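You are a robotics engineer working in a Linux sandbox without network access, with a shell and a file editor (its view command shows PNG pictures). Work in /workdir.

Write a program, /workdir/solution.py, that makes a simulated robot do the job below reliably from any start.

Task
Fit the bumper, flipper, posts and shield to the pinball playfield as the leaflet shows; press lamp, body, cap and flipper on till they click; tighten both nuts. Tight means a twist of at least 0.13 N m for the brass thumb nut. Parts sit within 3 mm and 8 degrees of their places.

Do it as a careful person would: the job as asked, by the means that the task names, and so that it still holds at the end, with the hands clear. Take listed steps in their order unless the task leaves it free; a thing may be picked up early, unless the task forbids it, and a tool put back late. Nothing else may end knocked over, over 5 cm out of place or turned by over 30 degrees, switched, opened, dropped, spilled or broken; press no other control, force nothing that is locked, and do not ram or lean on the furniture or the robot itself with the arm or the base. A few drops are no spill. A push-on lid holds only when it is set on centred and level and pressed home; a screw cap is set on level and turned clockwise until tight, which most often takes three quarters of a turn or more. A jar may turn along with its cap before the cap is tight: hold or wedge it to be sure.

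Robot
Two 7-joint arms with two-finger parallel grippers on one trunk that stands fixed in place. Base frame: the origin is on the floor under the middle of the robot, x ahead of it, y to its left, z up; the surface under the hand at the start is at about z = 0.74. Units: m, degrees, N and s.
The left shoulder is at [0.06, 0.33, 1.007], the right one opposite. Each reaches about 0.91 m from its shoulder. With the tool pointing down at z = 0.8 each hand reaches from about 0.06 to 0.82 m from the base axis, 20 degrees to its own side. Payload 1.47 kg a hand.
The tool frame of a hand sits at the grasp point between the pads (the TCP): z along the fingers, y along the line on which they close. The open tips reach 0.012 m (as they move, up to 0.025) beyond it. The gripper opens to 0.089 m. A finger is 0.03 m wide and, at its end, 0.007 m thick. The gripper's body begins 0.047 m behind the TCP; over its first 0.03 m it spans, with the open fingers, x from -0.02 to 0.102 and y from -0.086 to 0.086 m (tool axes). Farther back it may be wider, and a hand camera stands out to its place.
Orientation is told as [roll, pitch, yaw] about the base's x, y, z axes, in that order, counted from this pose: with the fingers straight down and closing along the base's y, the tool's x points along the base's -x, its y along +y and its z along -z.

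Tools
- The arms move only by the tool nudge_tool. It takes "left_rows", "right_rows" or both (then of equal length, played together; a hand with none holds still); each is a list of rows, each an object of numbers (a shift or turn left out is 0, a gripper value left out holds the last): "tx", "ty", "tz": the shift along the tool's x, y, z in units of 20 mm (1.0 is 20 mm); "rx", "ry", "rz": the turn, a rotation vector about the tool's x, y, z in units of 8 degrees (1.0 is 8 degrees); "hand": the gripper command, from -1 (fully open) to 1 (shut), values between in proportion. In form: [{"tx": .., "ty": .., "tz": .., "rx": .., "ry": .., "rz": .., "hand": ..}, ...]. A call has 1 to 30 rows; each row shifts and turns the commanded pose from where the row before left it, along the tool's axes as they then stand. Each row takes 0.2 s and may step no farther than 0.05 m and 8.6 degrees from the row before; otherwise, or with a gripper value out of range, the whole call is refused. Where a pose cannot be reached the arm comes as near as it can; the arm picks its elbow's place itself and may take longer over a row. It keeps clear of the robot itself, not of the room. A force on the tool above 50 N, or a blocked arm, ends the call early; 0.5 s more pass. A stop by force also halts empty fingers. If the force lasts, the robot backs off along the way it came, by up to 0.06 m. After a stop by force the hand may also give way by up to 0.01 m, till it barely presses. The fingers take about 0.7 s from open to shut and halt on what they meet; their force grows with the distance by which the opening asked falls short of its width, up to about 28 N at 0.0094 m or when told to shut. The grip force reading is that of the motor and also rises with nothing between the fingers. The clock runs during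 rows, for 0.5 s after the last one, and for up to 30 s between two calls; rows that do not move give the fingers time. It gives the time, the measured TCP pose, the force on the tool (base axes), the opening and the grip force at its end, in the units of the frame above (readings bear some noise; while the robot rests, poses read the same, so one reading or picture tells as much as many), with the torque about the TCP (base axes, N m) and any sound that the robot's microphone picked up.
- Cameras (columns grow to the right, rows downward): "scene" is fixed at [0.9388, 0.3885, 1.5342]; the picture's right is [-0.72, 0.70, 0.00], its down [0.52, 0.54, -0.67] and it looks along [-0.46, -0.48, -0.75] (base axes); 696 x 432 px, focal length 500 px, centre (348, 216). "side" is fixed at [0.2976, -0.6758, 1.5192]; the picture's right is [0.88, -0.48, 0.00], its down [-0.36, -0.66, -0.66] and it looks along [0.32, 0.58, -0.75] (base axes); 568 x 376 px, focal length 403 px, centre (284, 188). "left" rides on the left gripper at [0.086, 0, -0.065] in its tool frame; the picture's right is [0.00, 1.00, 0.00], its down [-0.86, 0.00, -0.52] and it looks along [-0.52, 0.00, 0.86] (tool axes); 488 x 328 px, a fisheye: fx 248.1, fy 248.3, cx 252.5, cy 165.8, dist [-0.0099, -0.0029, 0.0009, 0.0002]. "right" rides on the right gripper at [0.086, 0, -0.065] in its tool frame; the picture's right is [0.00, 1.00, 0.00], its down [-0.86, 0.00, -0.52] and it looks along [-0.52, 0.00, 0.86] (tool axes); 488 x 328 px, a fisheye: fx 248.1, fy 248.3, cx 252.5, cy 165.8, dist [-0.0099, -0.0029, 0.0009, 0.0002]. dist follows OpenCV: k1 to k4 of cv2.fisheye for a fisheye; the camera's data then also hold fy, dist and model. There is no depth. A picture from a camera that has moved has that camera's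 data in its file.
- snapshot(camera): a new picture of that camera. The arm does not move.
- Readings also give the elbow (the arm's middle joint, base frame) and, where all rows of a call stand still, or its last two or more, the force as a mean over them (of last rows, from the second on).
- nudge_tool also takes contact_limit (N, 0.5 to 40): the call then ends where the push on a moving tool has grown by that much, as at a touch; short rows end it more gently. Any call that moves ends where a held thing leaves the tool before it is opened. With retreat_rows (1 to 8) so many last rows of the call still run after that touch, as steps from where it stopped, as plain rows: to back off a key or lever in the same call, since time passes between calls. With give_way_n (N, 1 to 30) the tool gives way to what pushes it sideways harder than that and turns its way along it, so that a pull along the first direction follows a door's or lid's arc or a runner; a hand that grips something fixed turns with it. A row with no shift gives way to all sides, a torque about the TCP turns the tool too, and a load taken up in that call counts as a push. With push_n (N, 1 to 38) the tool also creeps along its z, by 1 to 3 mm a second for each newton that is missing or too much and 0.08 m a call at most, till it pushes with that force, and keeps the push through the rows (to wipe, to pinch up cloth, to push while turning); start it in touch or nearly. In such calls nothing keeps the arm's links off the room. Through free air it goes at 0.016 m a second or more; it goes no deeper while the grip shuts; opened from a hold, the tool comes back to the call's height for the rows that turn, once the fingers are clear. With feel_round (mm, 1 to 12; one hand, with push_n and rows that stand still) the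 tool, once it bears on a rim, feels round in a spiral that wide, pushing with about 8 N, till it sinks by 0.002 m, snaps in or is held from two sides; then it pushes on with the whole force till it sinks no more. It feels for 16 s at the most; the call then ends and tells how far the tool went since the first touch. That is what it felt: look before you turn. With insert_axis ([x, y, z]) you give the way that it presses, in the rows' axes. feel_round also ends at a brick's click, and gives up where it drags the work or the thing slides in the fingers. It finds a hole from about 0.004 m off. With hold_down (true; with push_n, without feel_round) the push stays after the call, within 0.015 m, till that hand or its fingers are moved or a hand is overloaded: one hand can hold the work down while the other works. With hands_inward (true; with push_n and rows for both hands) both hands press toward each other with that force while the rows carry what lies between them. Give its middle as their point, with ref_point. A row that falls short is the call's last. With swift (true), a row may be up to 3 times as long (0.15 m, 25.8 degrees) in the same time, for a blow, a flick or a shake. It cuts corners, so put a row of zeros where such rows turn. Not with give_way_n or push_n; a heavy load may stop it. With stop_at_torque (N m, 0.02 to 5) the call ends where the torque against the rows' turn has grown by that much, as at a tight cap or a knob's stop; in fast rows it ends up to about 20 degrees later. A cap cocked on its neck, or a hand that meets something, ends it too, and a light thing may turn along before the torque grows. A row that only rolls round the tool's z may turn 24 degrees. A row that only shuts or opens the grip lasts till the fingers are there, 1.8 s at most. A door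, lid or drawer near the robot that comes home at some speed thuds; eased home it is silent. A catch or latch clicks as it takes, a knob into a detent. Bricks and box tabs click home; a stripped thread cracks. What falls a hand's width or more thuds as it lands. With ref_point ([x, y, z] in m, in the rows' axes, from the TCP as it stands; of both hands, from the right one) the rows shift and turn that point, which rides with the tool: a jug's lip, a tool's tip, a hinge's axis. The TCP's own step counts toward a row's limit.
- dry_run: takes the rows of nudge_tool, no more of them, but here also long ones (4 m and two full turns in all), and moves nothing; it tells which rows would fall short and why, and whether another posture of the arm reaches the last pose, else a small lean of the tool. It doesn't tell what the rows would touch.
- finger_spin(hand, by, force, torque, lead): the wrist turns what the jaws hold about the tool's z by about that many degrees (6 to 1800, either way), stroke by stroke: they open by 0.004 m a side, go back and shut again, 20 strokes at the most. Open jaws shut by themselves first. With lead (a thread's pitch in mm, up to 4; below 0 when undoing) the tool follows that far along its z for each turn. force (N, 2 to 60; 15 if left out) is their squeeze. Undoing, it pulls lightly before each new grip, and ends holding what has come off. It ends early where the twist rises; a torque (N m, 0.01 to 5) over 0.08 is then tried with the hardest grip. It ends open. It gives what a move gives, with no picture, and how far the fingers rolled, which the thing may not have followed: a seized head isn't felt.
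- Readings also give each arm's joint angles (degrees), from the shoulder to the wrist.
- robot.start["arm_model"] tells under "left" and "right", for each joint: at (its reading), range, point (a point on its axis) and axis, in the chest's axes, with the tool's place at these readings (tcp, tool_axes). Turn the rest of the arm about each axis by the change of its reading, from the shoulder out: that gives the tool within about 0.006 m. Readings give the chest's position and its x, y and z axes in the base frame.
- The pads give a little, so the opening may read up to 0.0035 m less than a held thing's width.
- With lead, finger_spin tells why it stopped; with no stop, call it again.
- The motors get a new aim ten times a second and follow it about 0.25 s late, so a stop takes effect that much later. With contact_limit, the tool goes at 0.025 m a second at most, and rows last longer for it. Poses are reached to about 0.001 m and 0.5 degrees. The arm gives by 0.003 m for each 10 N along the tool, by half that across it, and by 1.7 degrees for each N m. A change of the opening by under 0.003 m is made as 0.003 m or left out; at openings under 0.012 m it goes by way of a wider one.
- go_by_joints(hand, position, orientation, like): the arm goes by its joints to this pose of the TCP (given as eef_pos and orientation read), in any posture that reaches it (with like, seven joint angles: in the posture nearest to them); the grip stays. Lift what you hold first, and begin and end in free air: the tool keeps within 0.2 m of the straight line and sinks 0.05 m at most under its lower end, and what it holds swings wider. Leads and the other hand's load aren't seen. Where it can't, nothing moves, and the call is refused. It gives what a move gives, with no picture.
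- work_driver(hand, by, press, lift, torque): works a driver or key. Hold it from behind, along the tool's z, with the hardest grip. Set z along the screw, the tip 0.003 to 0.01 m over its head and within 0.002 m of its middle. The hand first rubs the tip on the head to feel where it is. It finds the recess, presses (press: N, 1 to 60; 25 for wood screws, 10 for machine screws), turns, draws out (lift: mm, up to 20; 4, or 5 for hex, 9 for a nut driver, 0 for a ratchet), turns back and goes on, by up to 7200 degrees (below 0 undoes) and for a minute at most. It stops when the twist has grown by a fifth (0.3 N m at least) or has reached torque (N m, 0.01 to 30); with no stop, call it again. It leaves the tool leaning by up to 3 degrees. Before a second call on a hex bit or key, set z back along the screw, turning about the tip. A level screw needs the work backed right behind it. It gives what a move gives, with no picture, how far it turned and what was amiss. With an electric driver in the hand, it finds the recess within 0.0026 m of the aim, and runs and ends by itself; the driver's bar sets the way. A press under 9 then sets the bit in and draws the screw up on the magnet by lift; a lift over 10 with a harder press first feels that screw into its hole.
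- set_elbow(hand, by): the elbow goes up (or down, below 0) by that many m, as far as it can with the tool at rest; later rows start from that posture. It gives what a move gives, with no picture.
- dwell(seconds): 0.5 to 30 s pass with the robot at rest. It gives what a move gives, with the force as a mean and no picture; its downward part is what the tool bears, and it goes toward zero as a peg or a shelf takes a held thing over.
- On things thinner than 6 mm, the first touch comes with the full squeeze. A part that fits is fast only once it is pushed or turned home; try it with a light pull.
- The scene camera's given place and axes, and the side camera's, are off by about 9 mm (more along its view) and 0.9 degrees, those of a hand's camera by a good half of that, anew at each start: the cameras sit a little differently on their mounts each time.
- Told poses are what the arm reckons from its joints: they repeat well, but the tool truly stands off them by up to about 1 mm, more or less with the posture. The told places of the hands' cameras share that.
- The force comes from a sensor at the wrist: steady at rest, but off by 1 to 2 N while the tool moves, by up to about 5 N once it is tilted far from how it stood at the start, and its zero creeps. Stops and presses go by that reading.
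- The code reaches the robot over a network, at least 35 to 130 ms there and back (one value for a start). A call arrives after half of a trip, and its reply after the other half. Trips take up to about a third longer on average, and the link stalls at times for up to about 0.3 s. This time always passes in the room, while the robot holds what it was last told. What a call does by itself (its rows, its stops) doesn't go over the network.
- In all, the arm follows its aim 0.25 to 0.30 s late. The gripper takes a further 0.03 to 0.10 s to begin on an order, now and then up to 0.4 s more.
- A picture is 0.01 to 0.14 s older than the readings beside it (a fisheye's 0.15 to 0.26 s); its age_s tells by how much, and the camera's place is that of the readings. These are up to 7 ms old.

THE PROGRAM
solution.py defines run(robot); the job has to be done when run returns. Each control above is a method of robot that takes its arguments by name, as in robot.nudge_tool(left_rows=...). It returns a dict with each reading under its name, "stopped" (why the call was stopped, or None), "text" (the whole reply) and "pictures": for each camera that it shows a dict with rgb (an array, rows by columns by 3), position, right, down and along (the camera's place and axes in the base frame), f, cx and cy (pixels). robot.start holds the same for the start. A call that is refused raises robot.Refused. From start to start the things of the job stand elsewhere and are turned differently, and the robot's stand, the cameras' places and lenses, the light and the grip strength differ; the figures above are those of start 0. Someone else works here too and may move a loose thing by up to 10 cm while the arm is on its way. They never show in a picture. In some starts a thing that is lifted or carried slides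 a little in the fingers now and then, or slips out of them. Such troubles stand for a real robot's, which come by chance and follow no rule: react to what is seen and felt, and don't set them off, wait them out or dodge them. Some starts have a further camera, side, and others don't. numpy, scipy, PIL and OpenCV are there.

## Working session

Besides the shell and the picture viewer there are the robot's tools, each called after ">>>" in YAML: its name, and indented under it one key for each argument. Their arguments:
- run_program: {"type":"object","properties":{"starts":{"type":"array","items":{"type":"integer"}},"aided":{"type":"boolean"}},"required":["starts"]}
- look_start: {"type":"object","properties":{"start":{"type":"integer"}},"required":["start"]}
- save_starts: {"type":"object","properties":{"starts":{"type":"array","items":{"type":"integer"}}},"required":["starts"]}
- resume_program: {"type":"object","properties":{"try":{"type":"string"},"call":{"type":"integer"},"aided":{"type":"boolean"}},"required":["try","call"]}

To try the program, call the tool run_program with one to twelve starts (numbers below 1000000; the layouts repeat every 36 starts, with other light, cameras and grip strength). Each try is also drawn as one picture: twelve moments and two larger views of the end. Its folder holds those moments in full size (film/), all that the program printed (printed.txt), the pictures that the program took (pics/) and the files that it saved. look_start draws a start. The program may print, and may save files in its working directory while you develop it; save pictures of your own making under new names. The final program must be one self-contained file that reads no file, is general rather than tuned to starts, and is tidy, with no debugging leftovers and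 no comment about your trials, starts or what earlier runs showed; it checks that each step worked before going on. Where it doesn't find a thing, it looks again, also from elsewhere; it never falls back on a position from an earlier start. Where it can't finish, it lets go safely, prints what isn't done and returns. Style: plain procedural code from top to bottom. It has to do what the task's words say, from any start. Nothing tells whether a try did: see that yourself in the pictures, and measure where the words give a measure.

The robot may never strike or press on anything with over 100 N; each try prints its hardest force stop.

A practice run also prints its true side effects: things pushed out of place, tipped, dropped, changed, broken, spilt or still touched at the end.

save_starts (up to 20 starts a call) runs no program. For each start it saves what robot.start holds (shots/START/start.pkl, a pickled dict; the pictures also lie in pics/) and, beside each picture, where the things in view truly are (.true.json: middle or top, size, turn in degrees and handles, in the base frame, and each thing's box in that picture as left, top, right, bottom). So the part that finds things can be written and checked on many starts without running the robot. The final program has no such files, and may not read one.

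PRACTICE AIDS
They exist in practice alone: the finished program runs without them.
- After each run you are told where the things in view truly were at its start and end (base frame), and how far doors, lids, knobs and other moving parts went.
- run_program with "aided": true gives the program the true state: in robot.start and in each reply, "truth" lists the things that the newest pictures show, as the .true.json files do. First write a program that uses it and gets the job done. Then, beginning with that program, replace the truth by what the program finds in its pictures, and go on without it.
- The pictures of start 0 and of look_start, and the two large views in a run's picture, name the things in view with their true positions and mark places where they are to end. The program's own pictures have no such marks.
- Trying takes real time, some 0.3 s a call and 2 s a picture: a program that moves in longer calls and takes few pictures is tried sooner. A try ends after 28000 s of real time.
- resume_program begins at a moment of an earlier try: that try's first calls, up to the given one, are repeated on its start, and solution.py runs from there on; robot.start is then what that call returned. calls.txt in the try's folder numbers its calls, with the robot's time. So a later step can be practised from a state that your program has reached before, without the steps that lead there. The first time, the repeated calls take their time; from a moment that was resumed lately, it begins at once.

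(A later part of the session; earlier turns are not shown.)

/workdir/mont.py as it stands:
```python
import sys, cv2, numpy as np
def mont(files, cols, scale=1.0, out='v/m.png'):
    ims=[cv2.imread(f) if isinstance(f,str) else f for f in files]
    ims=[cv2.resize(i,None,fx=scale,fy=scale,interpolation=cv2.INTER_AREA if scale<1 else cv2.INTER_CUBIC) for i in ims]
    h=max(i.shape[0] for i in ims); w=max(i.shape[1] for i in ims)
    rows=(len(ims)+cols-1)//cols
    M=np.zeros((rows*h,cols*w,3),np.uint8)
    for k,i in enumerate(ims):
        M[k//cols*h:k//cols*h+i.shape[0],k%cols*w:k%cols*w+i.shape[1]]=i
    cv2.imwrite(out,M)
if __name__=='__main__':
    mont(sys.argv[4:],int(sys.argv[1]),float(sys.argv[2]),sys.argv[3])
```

View /workdir/v/m.png

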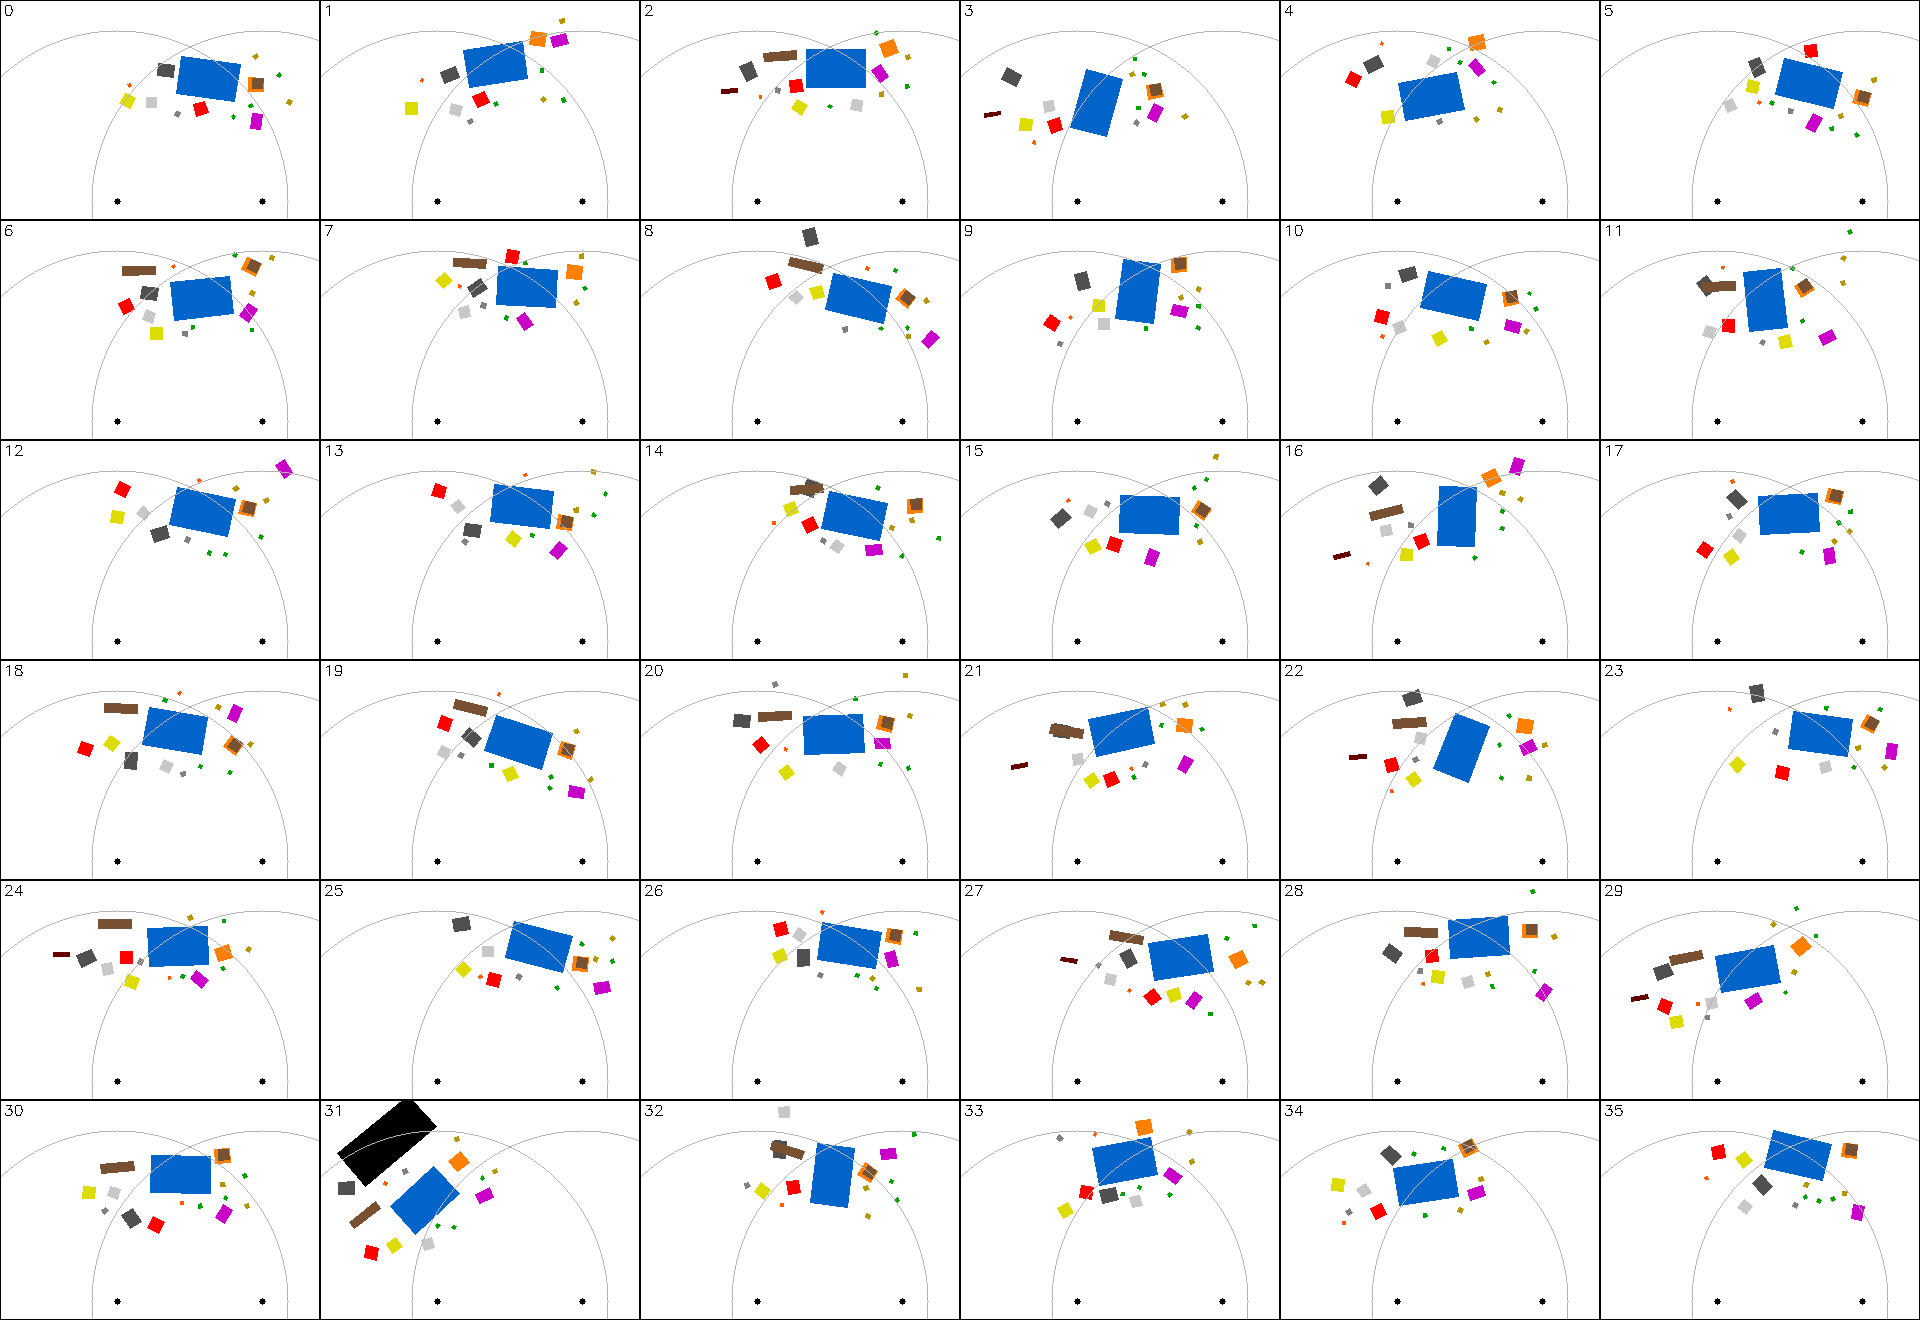

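```bash
cd /workdir; cat > lib0.py <<'E'
import numpy as np, cv2, pickle, os
from scipy.spatial.transform import Rotation as Rot
R0=np.diag([-1.,1.,-1.])
def ori(rpy): return Rot.from_euler('xyz',rpy,degrees=True).as_matrix()@R0
def rpy(R): return Rot.from_matrix(R@R0).as_euler('xyz',degrees=True)
class S: pass
st=S()
def init(robot):
    st.robot=robot; st.last=robot.start; st.n=0; st.pics=[]
def pose(h):
    return np.array(st.last[h+'_eef_pos'],float), ori(st.last[h+'_orientation'])
def rows_to(h,p,R,step=0.04,turn=8.0,hand=None,frm=None):
    p0,Ra=frm if frm is not None else pose(h)
    rv=Rot.from_matrix(Ra.T@R).as_rotvec()
    n=max(1,int(np.ceil(max(np.linalg.norm(p-p0)/step,np.degrees(np.linalg.norm(rv))/turn))))
    rows=[];Rc=Ra
    for i in range(n):
        d=Rc.T@(p-p0)/n/0.02; r=np.degrees(rv)/n/8
        row=dict(tx=d[0],ty=d[1],tz=d[2],rx=r[0],ry=r[1],rz=r[2])
        row={k:float(v) for k,v in row.items()}
        if hand is not None: row['hand']=hand
        rows.append(row); Rc=Rc@Rot.from_rotvec(rv/n).as_matrix()
    return rows
def nudge(h,rows,**k):
    st.last=st.robot.nudge_tool(**{h+'_rows':rows},**k)
    return st.last
def move(h,p,R,step=0.04,turn=8.0,hand=None,**k):
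    p=np.array(p,float)
    rows=rows_to(h,p,R,step,turn,hand)
    for i in range(0,len(rows),30):
        r=nudge(h,rows[i:i+30],**k)
        if r['stopped']: print('STOP',r['stopped']); break
    q,Q=pose(h)
    print('move',h,np.round(p,4),'err mm',np.round((q-p)*1000,1),'deg',np.round(np.degrees(Rot.from_matrix(Q@R.T).as_rotvec()),1),'F',r[h+'_force'],'t',r['clock'])
    return r
def snap(h,name=None):
    r=st.robot.snapshot(camera=h)
    pic=r['pictures'][h]
    if name:
        pickle.dump(dict(pic=pic,read={k:v for k,v in r.items() if k!='pictures'},last={k:v for k,v in st.last.items() if k!='pictures'}),open(name+'.pkl','wb'))
    return pic
E
cat > solution.py <<'E'
import sys,os,time
sys.path.insert(0,'/workdir')
from lib0 import *
def run(robot):
    init(robot)
    print(os.getcwd(), dir(robot))
    t=time.time()
    r=move('right',[0.62,-0.2,0.98],ori([0,-25,0]))
    print(r.keys(), r['pictures'].keys(), time.time()-t)
    print(r['text'])
    t=time.time()
    r=robot.snapshot(camera='right'); print(r.keys(), r['text'], time.time()-t)
    snap('right','a0')
    r=robot.dry_run(right_rows=[dict(tx=-20)]); print(r)
    r=robot.dwell(seconds=0.5); print(r['text'])
    r=move('right',[0.70,-0.15,0.93],ori([0,-25,-8]))
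    snap('right','a1')
E
```

```text
(no output)
```

>>> run_program:
  starts: [0]
  aided: true

```text
start 0: the program ran to its end; ended at 4 s after 7 calls; force stops 0; side effects: none; picture: runs/003_start0/film.png
truly, at the start (base frame, m): pinball playfield piece middle [0.619, -0.082, 0.775], turned -98.0 degrees; skirt spring middle [0.458, 0.057, 0.744], turned 70.0 degrees; yellow bumper skirt middle [0.518, 0.284, 0.748], turned 152.0 degrees; kicker ring middle [0.656, 0.109, 0.753], turned -97.0 degrees; green star post middle [0.446, -0.198, 0.752], turned -137.0 degrees; green star post middle [0.635, -0.406, 0.752], turned 50.0 degrees; green star post middle [0.497, -0.276, 0.752], turned -151.0 degrees; orange slingshot shield middle [0.592, -0.301, 0.759], turned -91.0 degrees; orange bumper lamp middle [0.59, 0.273, 0.746], turned -146.0 degrees; white bumper body middle [0.511, 0.175, 0.755], turned 91.0 degrees; red bumper cap middle [0.483, -0.049, 0.75], turned 17.0 degrees; flipper bat middle [0.424, -0.303, 0.751], turned -8.0 degrees; brass thumb nut middle [0.721, -0.299, 0.746], turned -143.0 degrees; brass thumb nut middle [0.512, -0.453, 0.746], turned -28.0 degrees; round oak rest middle [0.598, -0.308, 0.749], turned -91.0 degrees
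truly, at the end (base frame, m): pinball playfield piece middle [0.619, -0.082, 0.775], turned -98.0 degrees; skirt spring middle [0.458, 0.057, 0.744], turned 70.0 degrees; yellow bumper skirt middle [0.518, 0.284, 0.748], turned 152.0 degrees; kicker ring middle [0.656, 0.109, 0.753], turned -97.0 degrees; green star post middle [0.446, -0.198, 0.752], turned -137.0 degrees; green star post middle [0.635, -0.406, 0.752], turned 50.0 degrees; green star post middle [0.497, -0.276, 0.752], turned -151.0 degrees; orange slingshot shield middle [0.592, -0.301, 0.759], turned -91.0 degrees; orange bumper lamp middle [0.59, 0.273, 0.746], turned -146.0 degrees; white bumper body middle [0.511, 0.175, 0.755], turned 91.0 degrees; red bumper cap middle [0.483, -0.049, 0.75], turned 17.0 degrees; flipper bat middle [0.424, -0.303, 0.751], turned -8.0 degrees; brass thumb nut middle [0.721, -0.299, 0.746], turned -143.0 degrees; brass thumb nut middle [0.512, -0.453, 0.746], turned -28.0 degrees; pinball leaflet middle [0.888, -0.144, 0.873], turned -94.0 degrees; round oak rest middle [0.598, -0.308, 0.749], turned -91.0 degrees
ar post', 'centre': [0.635, -0.406, 0.752], 'size': [0.015, 0.016, 0.024], 'yaw': 50.0, 'tilt': 0, 'foot_top_z': [0.74, 0.764]}, {'name': 'green star post', 'centre': [0.497, -0.276, 0.752], 'size': [0.015, 0.016, 0.024], 'yaw': -151.0, 'tilt': 0, 'foot_top_z': [0.74, 0.764]}, {'name': 'orange slingshot shield', 'centre': [0.592, -0.301, 0.759], 'size': [0.068, 0.062, 0.003], 'yaw': -91.0, 'tilt': 0, 'foot_top_z': [0.758, 0.761]}, {'name': 'orange bumper lamp', 'centre': [0.59, 0.273, 0.746], 'size': [0.013, 0.013, 0.026], 'yaw': -146.0, 'tilt': 90, 'foot_top_z': [0.74, 0.753]}, {'name': 'white bumper body', 'centre': [0.511, 0.175, 0.755], 'size': [0.047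, 0.048, 0.031], 'yaw': 91.0, 'tilt': 0, 'foot_top_z': [0.74, 0.771]}, {'name': 'red bumper cap', 'centre': [0.483, -0.049, 0.75], 'size': [0.056, 0.056, 0.02], 'yaw': 17.0, 'tilt': 0, 'foot_top_z': [0.74, 0.76]}, {'name': 'flipper bat', 'centre': [0.424, -0.303, 0.751], 'size': [0.069, 0.047, 0.022], 'yaw': -8.0, 'tilt': 0, 'foot_top_z': [0.74, 0.762]}, {'name': 'brass thumb nut', 'centre': [0.721, -0.299, 0.746], 'size': [0.019, 0.02, 0.013], 'yaw': -143.0, 'tilt': 0, 'foot_top_z': [0.74, 0.753]}, {'name': 'brass thumb nut', 'centre': [0.512, -0.453, 0.746], 'size': [0.019, 0.02, 0.013], 'yaw': -28.0, 'tilt': 0, 'foot_top_z': [0.74, 0.753]}, {'name': 'round oak rest', 'centre': [0.598, -0.308, 0.749], 'size': [0.048, 0.048, 0.018], 'yaw': -91.0, 'tilt': 0, 'foot_top_z': [0.74, 0.758]}, {'name': 'pinball leaflet', 'centre': [0.888, -0.144, 0.873], 'size': [0.42, 0.193, 0.265], 'yaw': -94.0, 'tilt': 0, 'foot_top_z': [0.74, 1.005]}], 'pictures': {}}
clock: 3.1
left_eef_pos: [0.3759, 0.1103, 1.0884]
left_orientation: [0.0, 0.0, 0.0]
left_force: [-0.1, -0.1, -0.1]
left_mean force: [-0.03, -0.05, -0.04]
left_ft_torque: [0.0, -0.02, 0.01]
left_opening: 0.0889
left_finger_force: 0.1
left_joint angles: [50.9, -18.6, -13.2, 115.3, -4.2, 82.9, -141.2]
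left_elbow: [0.041, 0.3729, 1.301]
right_eef_pos: [0.6197, -0.1998, 0.9796]
right_orientation: [-0.1, -25.2, -0.1]
right_force: [0.4, 0.1, -0.1]
right_mean force: [0.46, 0.05, -0.15]
right_ft_torque: [-0.02, 0.05, 0.0]
right_opening: 0.0889
right_finger_force: 0.1
right_joint angles: [119.6, -25.0, -97.2, 115.6, -48.1, 44.7, -133.1]
right_elbow: [0.1689, -0.4171, 1.2699]
chest position: [0.0001, -0.0, 1.007]
chest axes: [[1.0, 0.0, 0.0], [0.0, 1.0, 0.0], [0.0, 0.0, 1.0]]
move right [ 0.7  -0.15  0.93] err mm [0.4 0.3 1.5] deg [ 0.1 -0.5  0.2] F [0.8, -0.5, 0.2] t 4.2
```

```bash
cd /workdir; ls -R runs/003_start0 | head -60; cut -c1-400 runs/003_start0/printed.txt | head -60; cat runs/003_start0/calls.txt | cut -c1-300
```

```text
runs/003_start0:
a0.pkl
a1.pkl
calls.txt
film
film.png
pics
printed.txt
solution.py

runs/003_start0/film:
00_0s.png
01_0s.png
02_0s.png
03_0s.png
04_0s.png
05_0s.png
06_4s.png
07_4s.png
08_4s.png
09_4s.png
10_4s.png
11_4s.png

runs/003_start0/pics:
000_left.json
000_left.png
000_right.json
000_right.png
000_scene.json
000_scene.png
000_side.json
000_side.png
002_right.json
002_right.png
003_right.json
003_right.png
007_right.json
007_right.png
/workdir/runs/003_start0 ['Refused', '__class__', '__copy__', '__deepcopy__', '__delattr__', '__dict__', '__dir__', '__doc__', '__eq__', '__firstlineno__', '__format__', '__ge__', '__getattr__', '__getattribute__', '__getstate__', '__gt__', '__hash__', '__init__', '__init_subclass__', '__le__', '__lt__', '__module__', '__ne__', '__new__', '__reduce__', '__reduce_ex__', '__repr__', '__setattr__', '
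move right [ 0.62 -0.2   0.98] err mm [-0.1 -0.2 -0.2] deg [-0.1  0.5 -0.1] F [0.6, 0.0, 0.1] t 1.8
dict_keys(['stopped', 'text', 'clock', 'left_eef_pos', 'left_orientation', 'left_force', 'left_ft_torque', 'left_opening', 'left_finger_force', 'left_joint angles', 'left_elbow', 'right_eef_pos', 'right_orientation', 'right_force', 'right_ft_torque', 'right_opening', 'right_finger_force', 'right_joint angles', 'right_elbow', "right joints allow a turn about the tool's z of", 'chest position', 'che
clock: 1.8
left_eef_pos: [0.3758, 0.1104, 1.0884]
left_orientation: [0.0, 0.0, 0.0]
left_force: [-0.1, -0.2, -0.1]
left_ft_torque: [0.02, -0.01, 0.02]
left_opening: 0.0889
left_finger_force: 0.0
left_joint angles: [50.9, -18.7, -13.2, 115.3, -4.2, 82.8, -141.1]
left_elbow: [0.041, 0.3729, 1.301]
right_eef_pos: [0.6199, -0.2002, 0.9798]
right_orientation: [-0.1, -24.5, -0.1]
right_force: [0.6, 0.0, 0.1]
right_ft_torque: [0.02, 0.07, -0.01]
right_opening: 0.0889
right_finger_force: 0.1
right_joint angles: [120.2, -25.4, -97.5, 114.9, -47.6, 45.7, -133.7]
right_elbow: [0.1708, -0.418, 1.269]
right joints allow a turn about the tool's z of: [330.0, -50.0]
chest position: [0.0001, 0.0001, 1.007]
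chest axes: [[1.0, 0.0, 0.0], [0.0, 1.0, -0.0001], [0.0, 0.0001, 1.0]]
dict_keys(['stopped', 'text', 'taken', 'truth', 'pictures']) taken 1.3878810405731201
{'stopped': None, 'text': 'right hand would fall short: row 1 (row 1: joint 1 at its end (1 is at the shoulder); short by 0.186 m and 0.0 degrees; no clear posture reaches the last pose from here)', 'right hand would fall short': 'row 1 (row 1: joint 1 at its end (1 is at the shoulder); short by 0.186 m and 0.0 degrees; no clear posture reaches the last pose from here)', 'truth': [{'name': 'pinbal
clock: 3.1
left_eef_pos: [0.3759, 0.1103, 1.0884]
left_orientation: [0.0, 0.0, 0.0]
left_force: [-0.1, -0.1, -0.1]
left_mean force: [-0.03, -0.05, -0.04]
left_ft_torque: [0.0, -0.02, 0.01]
left_opening: 0.0889
left_finger_force: 0.1
left_joint angles: [50.9, -18.6, -13.2, 115.3, -4.2, 82.9, -141.2]
left_elbow: [0.041, 0.3729, 1.301]
right_eef_pos: [0.6197, -0.1998, 0.9796]
right_orientation: [-0.1, -25.2, -0.1]
right_force: [0.4, 0.1, -0.1]
right_mean force: [0.46, 0.05, -0.15]
right_ft_torque: [-0.02, 0.05, 0.0]
right_opening: 0.0889
right_finger_force: 0.1
right_joint angles: [119.6, -25.0, -97.2, 115.6, -48.1, 44.7, -133.1]
right_elbow: [0.1689, -0.4171, 1.2699]
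chest position: [0.0001, -0.0, 1.007]
chest axes: [[1.0, 0.0, 0.0], [0.0, 1.0, 0.0], [0.0, 0.0, 1.0]]
move right [ 0.7  -0.15  0.93] err mm [0.4 0.3 1.5] deg [ 0.1 -0.5  0.2] F [0.8, -0.5, 0.2] t 4.2
1 1.8 s nudge_tool
2 1.9 s snapshot
3 1.9 s snapshot
4 2.0 s dry_run
5 3.1 s dwell
6 4.2 s nudge_tool
7 4.3 s snapshot
```

```bash
cd /workdir; python3 mont.py 2 2 v/m.png runs/003_start0/pics/003_right.png runs/003_start0/pics/007_right.png
```

```text
(no output)
```

View /workdir/v/m.png

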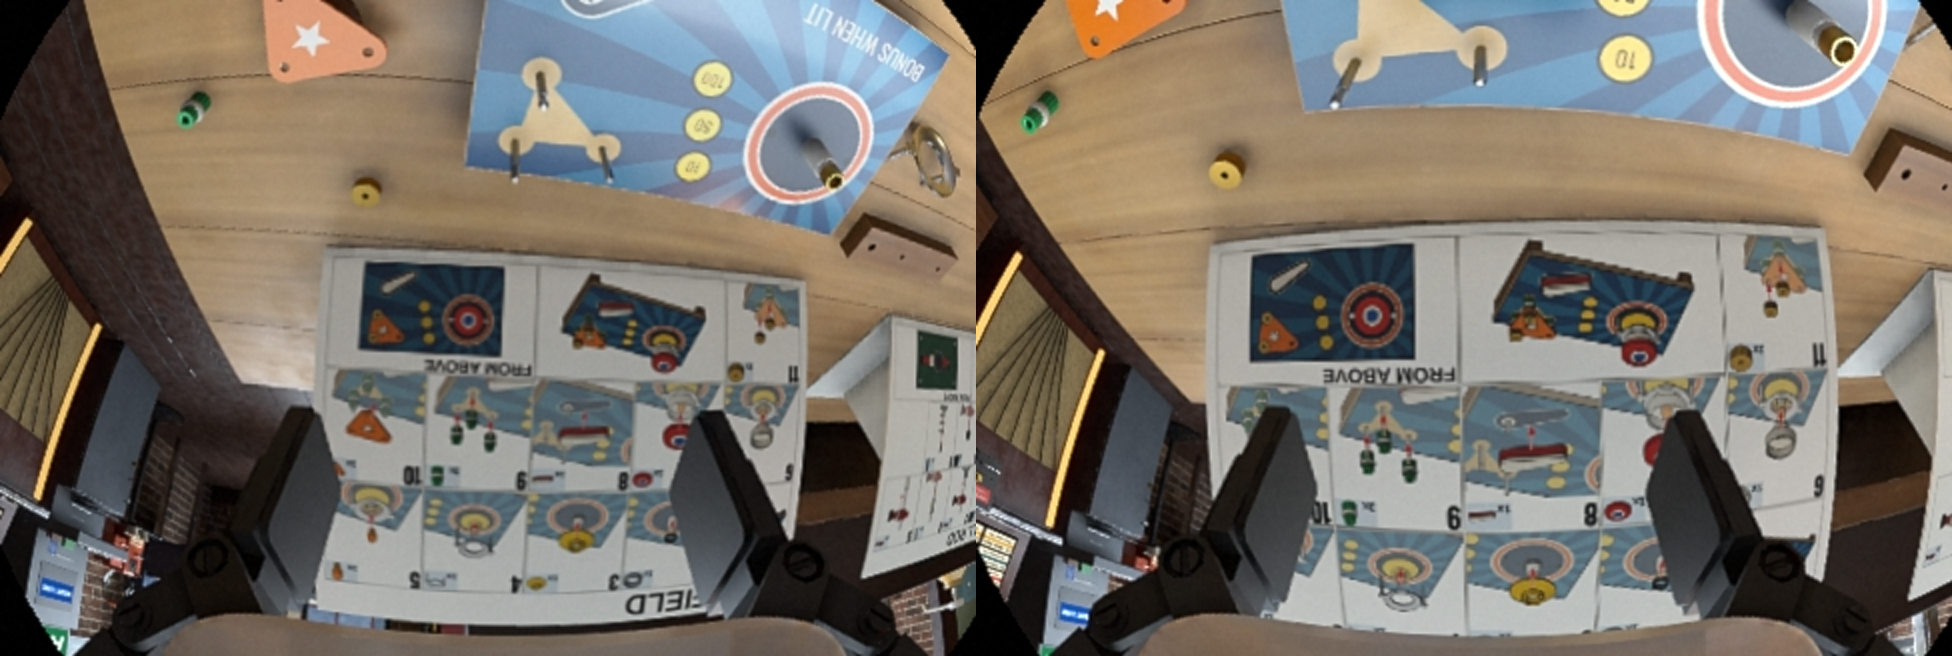

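```bash
cd /workdir; cat > solution.py <<'E'
import sys,os,time
sys.path.insert(0,'/workdir')
from lib0 import *
def run(robot):
    init(robot)
    a=np.radians(-4); ex=np.array([np.cos(a),np.sin(a),0]); ey=np.array([-np.sin(a),np.cos(a),0]); ez=np.array([0,0,1.])
    b=np.array([0.888,-0.144,0.74])-0.0965*ex
    th=np.radians(27); up=np.sin(th)*ex+np.cos(th)*ez; n=-np.cos(th)*ex+np.sin(th)*ez
    R=ori([0,-42,-4])
    move('right',[0.62,-0.2,0.98],R)
    k=0
    for v,us in [(0.27,[0.15,0.05,-0.05,-0.15]),(0.185,[-0.15,-0.05,0.05,0.15]),(0.11,[0.15,0.05,-0.05,-0.15])]:
        for u in us:
            r=move('right',b+u*ey+v*up+0.045*n,R,step=0.03)
            snap('right','a%d'%k);k+=1
E
cat > cam.py <<'E'
import numpy as np, cv2
def project(pic,P):
    P=np.asarray(P,float)
    M=np.array([pic['right'],pic['down'],pic['along']])
    q=(P-pic['position'])@M.T
    if 'dist' in pic:
        r=np.hypot(q[...,0],q[...,1])+1e-12; t=np.arctan2(r,q[...,2]); k=pic['dist']; t2=t*t
        s=t*(1+t2*(k[0]+t2*(k[1]+t2*(k[2]+t2*k[3]))))/r
        return np.stack([pic['cx']+pic['f']*s*q[...,0],pic['cy']+pic['fy']*s*q[...,1]],-1)
    return np.stack([pic['cx']+pic['f']*q[...,0]/q[...,2],pic['cy']+pic['f']*q[...,1]/q[...,2]],-1)
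def rays(pic,uv):
    uv=np.asarray(uv,float)
    M=np.array([pic['right'],pic['down'],pic['along']])
    x=(uv[...,0]-pic['cx'])/pic['f']; y=(uv[...,1]-pic['cy'])/pic.get('fy',pic['f'])
    if 'dist' in pic:
        d=np.hypot(x,y)+1e-12; t=d.copy(); k=pic['dist']
        for _ in range(6):
            t2=t*t; t=d/(1+t2*(k[0]+t2*(k[1]+t2*(k[2]+t2*k[3]))))
        v=np.stack([np.sin(t)*x/d,np.sin(t)*y/d,np.cos(t)],-1)
    else:
        v=np.stack([x,y,np.ones_like(x)],-1); v/=np.linalg.norm(v,axis=-1,keepdims=True)
    return v@M
def warp(pic,o,eu,ev,w,h,res):
    u,v=np.meshgrid(np.arange(w),np.arange(h))
    P=o+u[...,None]*res*np.asarray(eu)+v[...,None]*res*np.asarray(ev)
    uv=project(pic,P).astype(np.float32)
    return cv2.remap(pic['rgb'],uv[...,0],uv[...,1],cv2.INTER_CUBIC)
E
```

```text
(no output)
```

>>> run_program:
  starts: [0]

```text
start 0: the program ran to its end; ended at 20 s after 25 calls; force stops 0; side effects: none; picture: runs/004_start0/film.png
truly, at the start (base frame, m): pinball playfield piece middle [0.619, -0.082, 0.775], turned -98.0 degrees; skirt spring middle [0.458, 0.057, 0.744], turned 70.0 degrees; yellow bumper skirt middle [0.518, 0.284, 0.748], turned 152.0 degrees; kicker ring middle [0.656, 0.109, 0.753], turned -97.0 degrees; green star post middle [0.446, -0.198, 0.752], turned -137.0 degrees; green star post middle [0.635, -0.406, 0.752], turned 50.0 degrees; green star post middle [0.497, -0.276, 0.752], turned -151.0 degrees; orange slingshot shield middle [0.592, -0.301, 0.759], turned -91.0 degrees; orange bumper lamp middle [0.59, 0.273, 0.746], turned -146.0 degrees; white bumper body middle [0.511, 0.175, 0.755], turned 91.0 degrees; red bumper cap middle [0.483, -0.049, 0.75], turned 17.0 degrees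; flipper bat middle [0.424, -0.303, 0.751], turned -8.0 degrees; brass thumb nut middle [0.721, -0.299, 0.746], turned -143.0 degrees; brass thumb nut middle [0.512, -0.453, 0.746], turned -28.0 degrees; round oak rest middle [0.598, -0.308, 0.749], turned -91.0 degrees
truly, at the end (base frame, m): pinball playfield piece middle [0.619, -0.082, 0.775], turned -98.0 degrees; skirt spring middle [0.458, 0.057, 0.744], turned 70.0 degrees; yellow bumper skirt middle [0.518, 0.284, 0.748], turned 152.0 degrees; kicker ring middle [0.656, 0.109, 0.753], turned -97.0 degrees; green star post middle [0.446, -0.198, 0.752], turned -137.0 degrees; green star post middle [0.635, -0.406, 0.752], turned 50.0 degrees; green star post middle [0.497, -0.276, 0.752], turned -151.0 degrees; orange slingshot shield middle [0.592, -0.301, 0.759], turned -91.0 degrees; orange bumper lamp middle [0.59, 0.273, 0.746], turned -146.0 degrees; white bumper body middle [0.511, 0.175, 0.755], turned 91.0 degrees; red bumper cap middle [0.483, -0.049, 0.75], turned 17.0 degrees; flipper bat middle [0.424, -0.303, 0.751], turned -8.0 degrees; brass thumb nut middle [0.721, -0.299, 0.746], turned -143.0 degrees; brass thumb nut middle [0.512, -0.453, 0.746], turned -28.0 degrees; pinball leaflet middle [0.888, -0.144, 0.873], turned -94.0 degrees; round oak rest middle [0.598, -0.308, 0.749], turned -91.0 degrees
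move right [ 0.62 -0.2   0.98] err mm [-0.4  0.4 -0.3] deg [-0.1 -0.1  0. ] F [0.9, 0.1, -0.5] t 1.8
move right [0.8845 0.0066 1.001 ] err mm [-63.3 -49.1  -4.8] deg [ 0.1 -0.   0.1] F [1.0, 0.4, -0.7] t 4.6
move right [ 0.8775 -0.0931  1.001 ] err mm [-52.   44.9  -4.6] deg [ 0.1 -0.1 -0. ] F [1.2, 0.2, -0.3] t 5.5
move right [ 0.8705 -0.1929  1.001 ] err mm [-0.4  0.7 -0. ] deg [ 0.1 -0.1  0. ] F [1.1, 0.3, -0.2] t 7.3
move right [ 0.8636 -0.2927  1.001 ] err mm [ 0.4 -0.1  0.1] deg [ 0.1 -0.1 -0. ] F [0.8, -0.1, -0.3] t 8.9
move right [ 0.8251 -0.29    0.9253] err mm [-1.1 -0.7  0.2] deg [-0.1  0.3  0. ] F [1.2, 0.4, -0.4] t 10.3
move right [ 0.832  -0.1902  0.9253] err mm [ 1.4  0.2 -0.4] deg [-0.1  0.2  0.1] F [0.5, 0.1, -0.6] t 11.9
move right [ 0.839  -0.0905  0.9253] err mm [-0.4  0.2  0.4] deg [-0.  -0.3 -0.2] F [1.3, -0.1, 0.0] t 13.5
move right [0.846  0.0093 0.9253] err mm [ -4.5 -62.1   0.1] deg [-0.  -0.2 -0.2] F [1.0, -0.1, -0.3] t 14.6
move right [0.812  0.0117 0.8584] err mm [ 26.9 -59.2  60.6] deg [-0.  -0.3 -0.3] F [1.0, 0.0, -0.3] t 15.4
move right [ 0.805  -0.0881  0.8584] err mm [-0.7  0.7 -0.6] deg [ 0.2 -0.   0.2] F [1.5, -0.2, -0.1] t 16.8
move right [ 0.7981 -0.1878  0.8584] err mm [ 0.  -0.2  1.8] deg [-0.2  0.2  0.2] F [1.4, 0.1, -0.4] t 18.4
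move right [ 0.7911 -0.2876  0.8584] err mm [-0.5  0.2 -0.8] deg [ 0.1 -0.1  0. ] F [1.1, 0.3, -0.4] t 19.9
```

```bash
cd /workdir; cat > t1.py <<'E'
from cam import *
import pickle
from mont import mont
a=np.radians(-4); ex=np.array([np.cos(a),np.sin(a),0]); ey=np.array([-np.sin(a),np.cos(a),0]); ez=np.array([0,0,1.])
b=np.array([0.888,-0.144,0.74])-0.0965*ex
th=np.radians(27); up=np.sin(th)*ex+np.cos(th)*ez; n=-np.cos(th)*ex+np.sin(th)*ez
ims=[]
for k in range(12):
    pic=pickle.load(open(f'runs/004_start0/a{k}.pkl','rb'))['pic']
    c=pic['position']; u=(c-b)@ey; v=(c-b)@up
    ims.append(warp(pic,b+(u+0.1)*ey+(v+0.06)*up,-ey,-up,900,580,0.00022)[...,::-1])
mont([ims[i] for i in (0,1,2,3)],2,1,'v/m.png')
mont([ims[i] for i in (7,6,5,4)],2,1,'v/m2.png')
mont([ims[i] for i in (8,9,10,11)],2,1,'v/m3.png')
E
python3 t1.py
```

```text
(no output)
```

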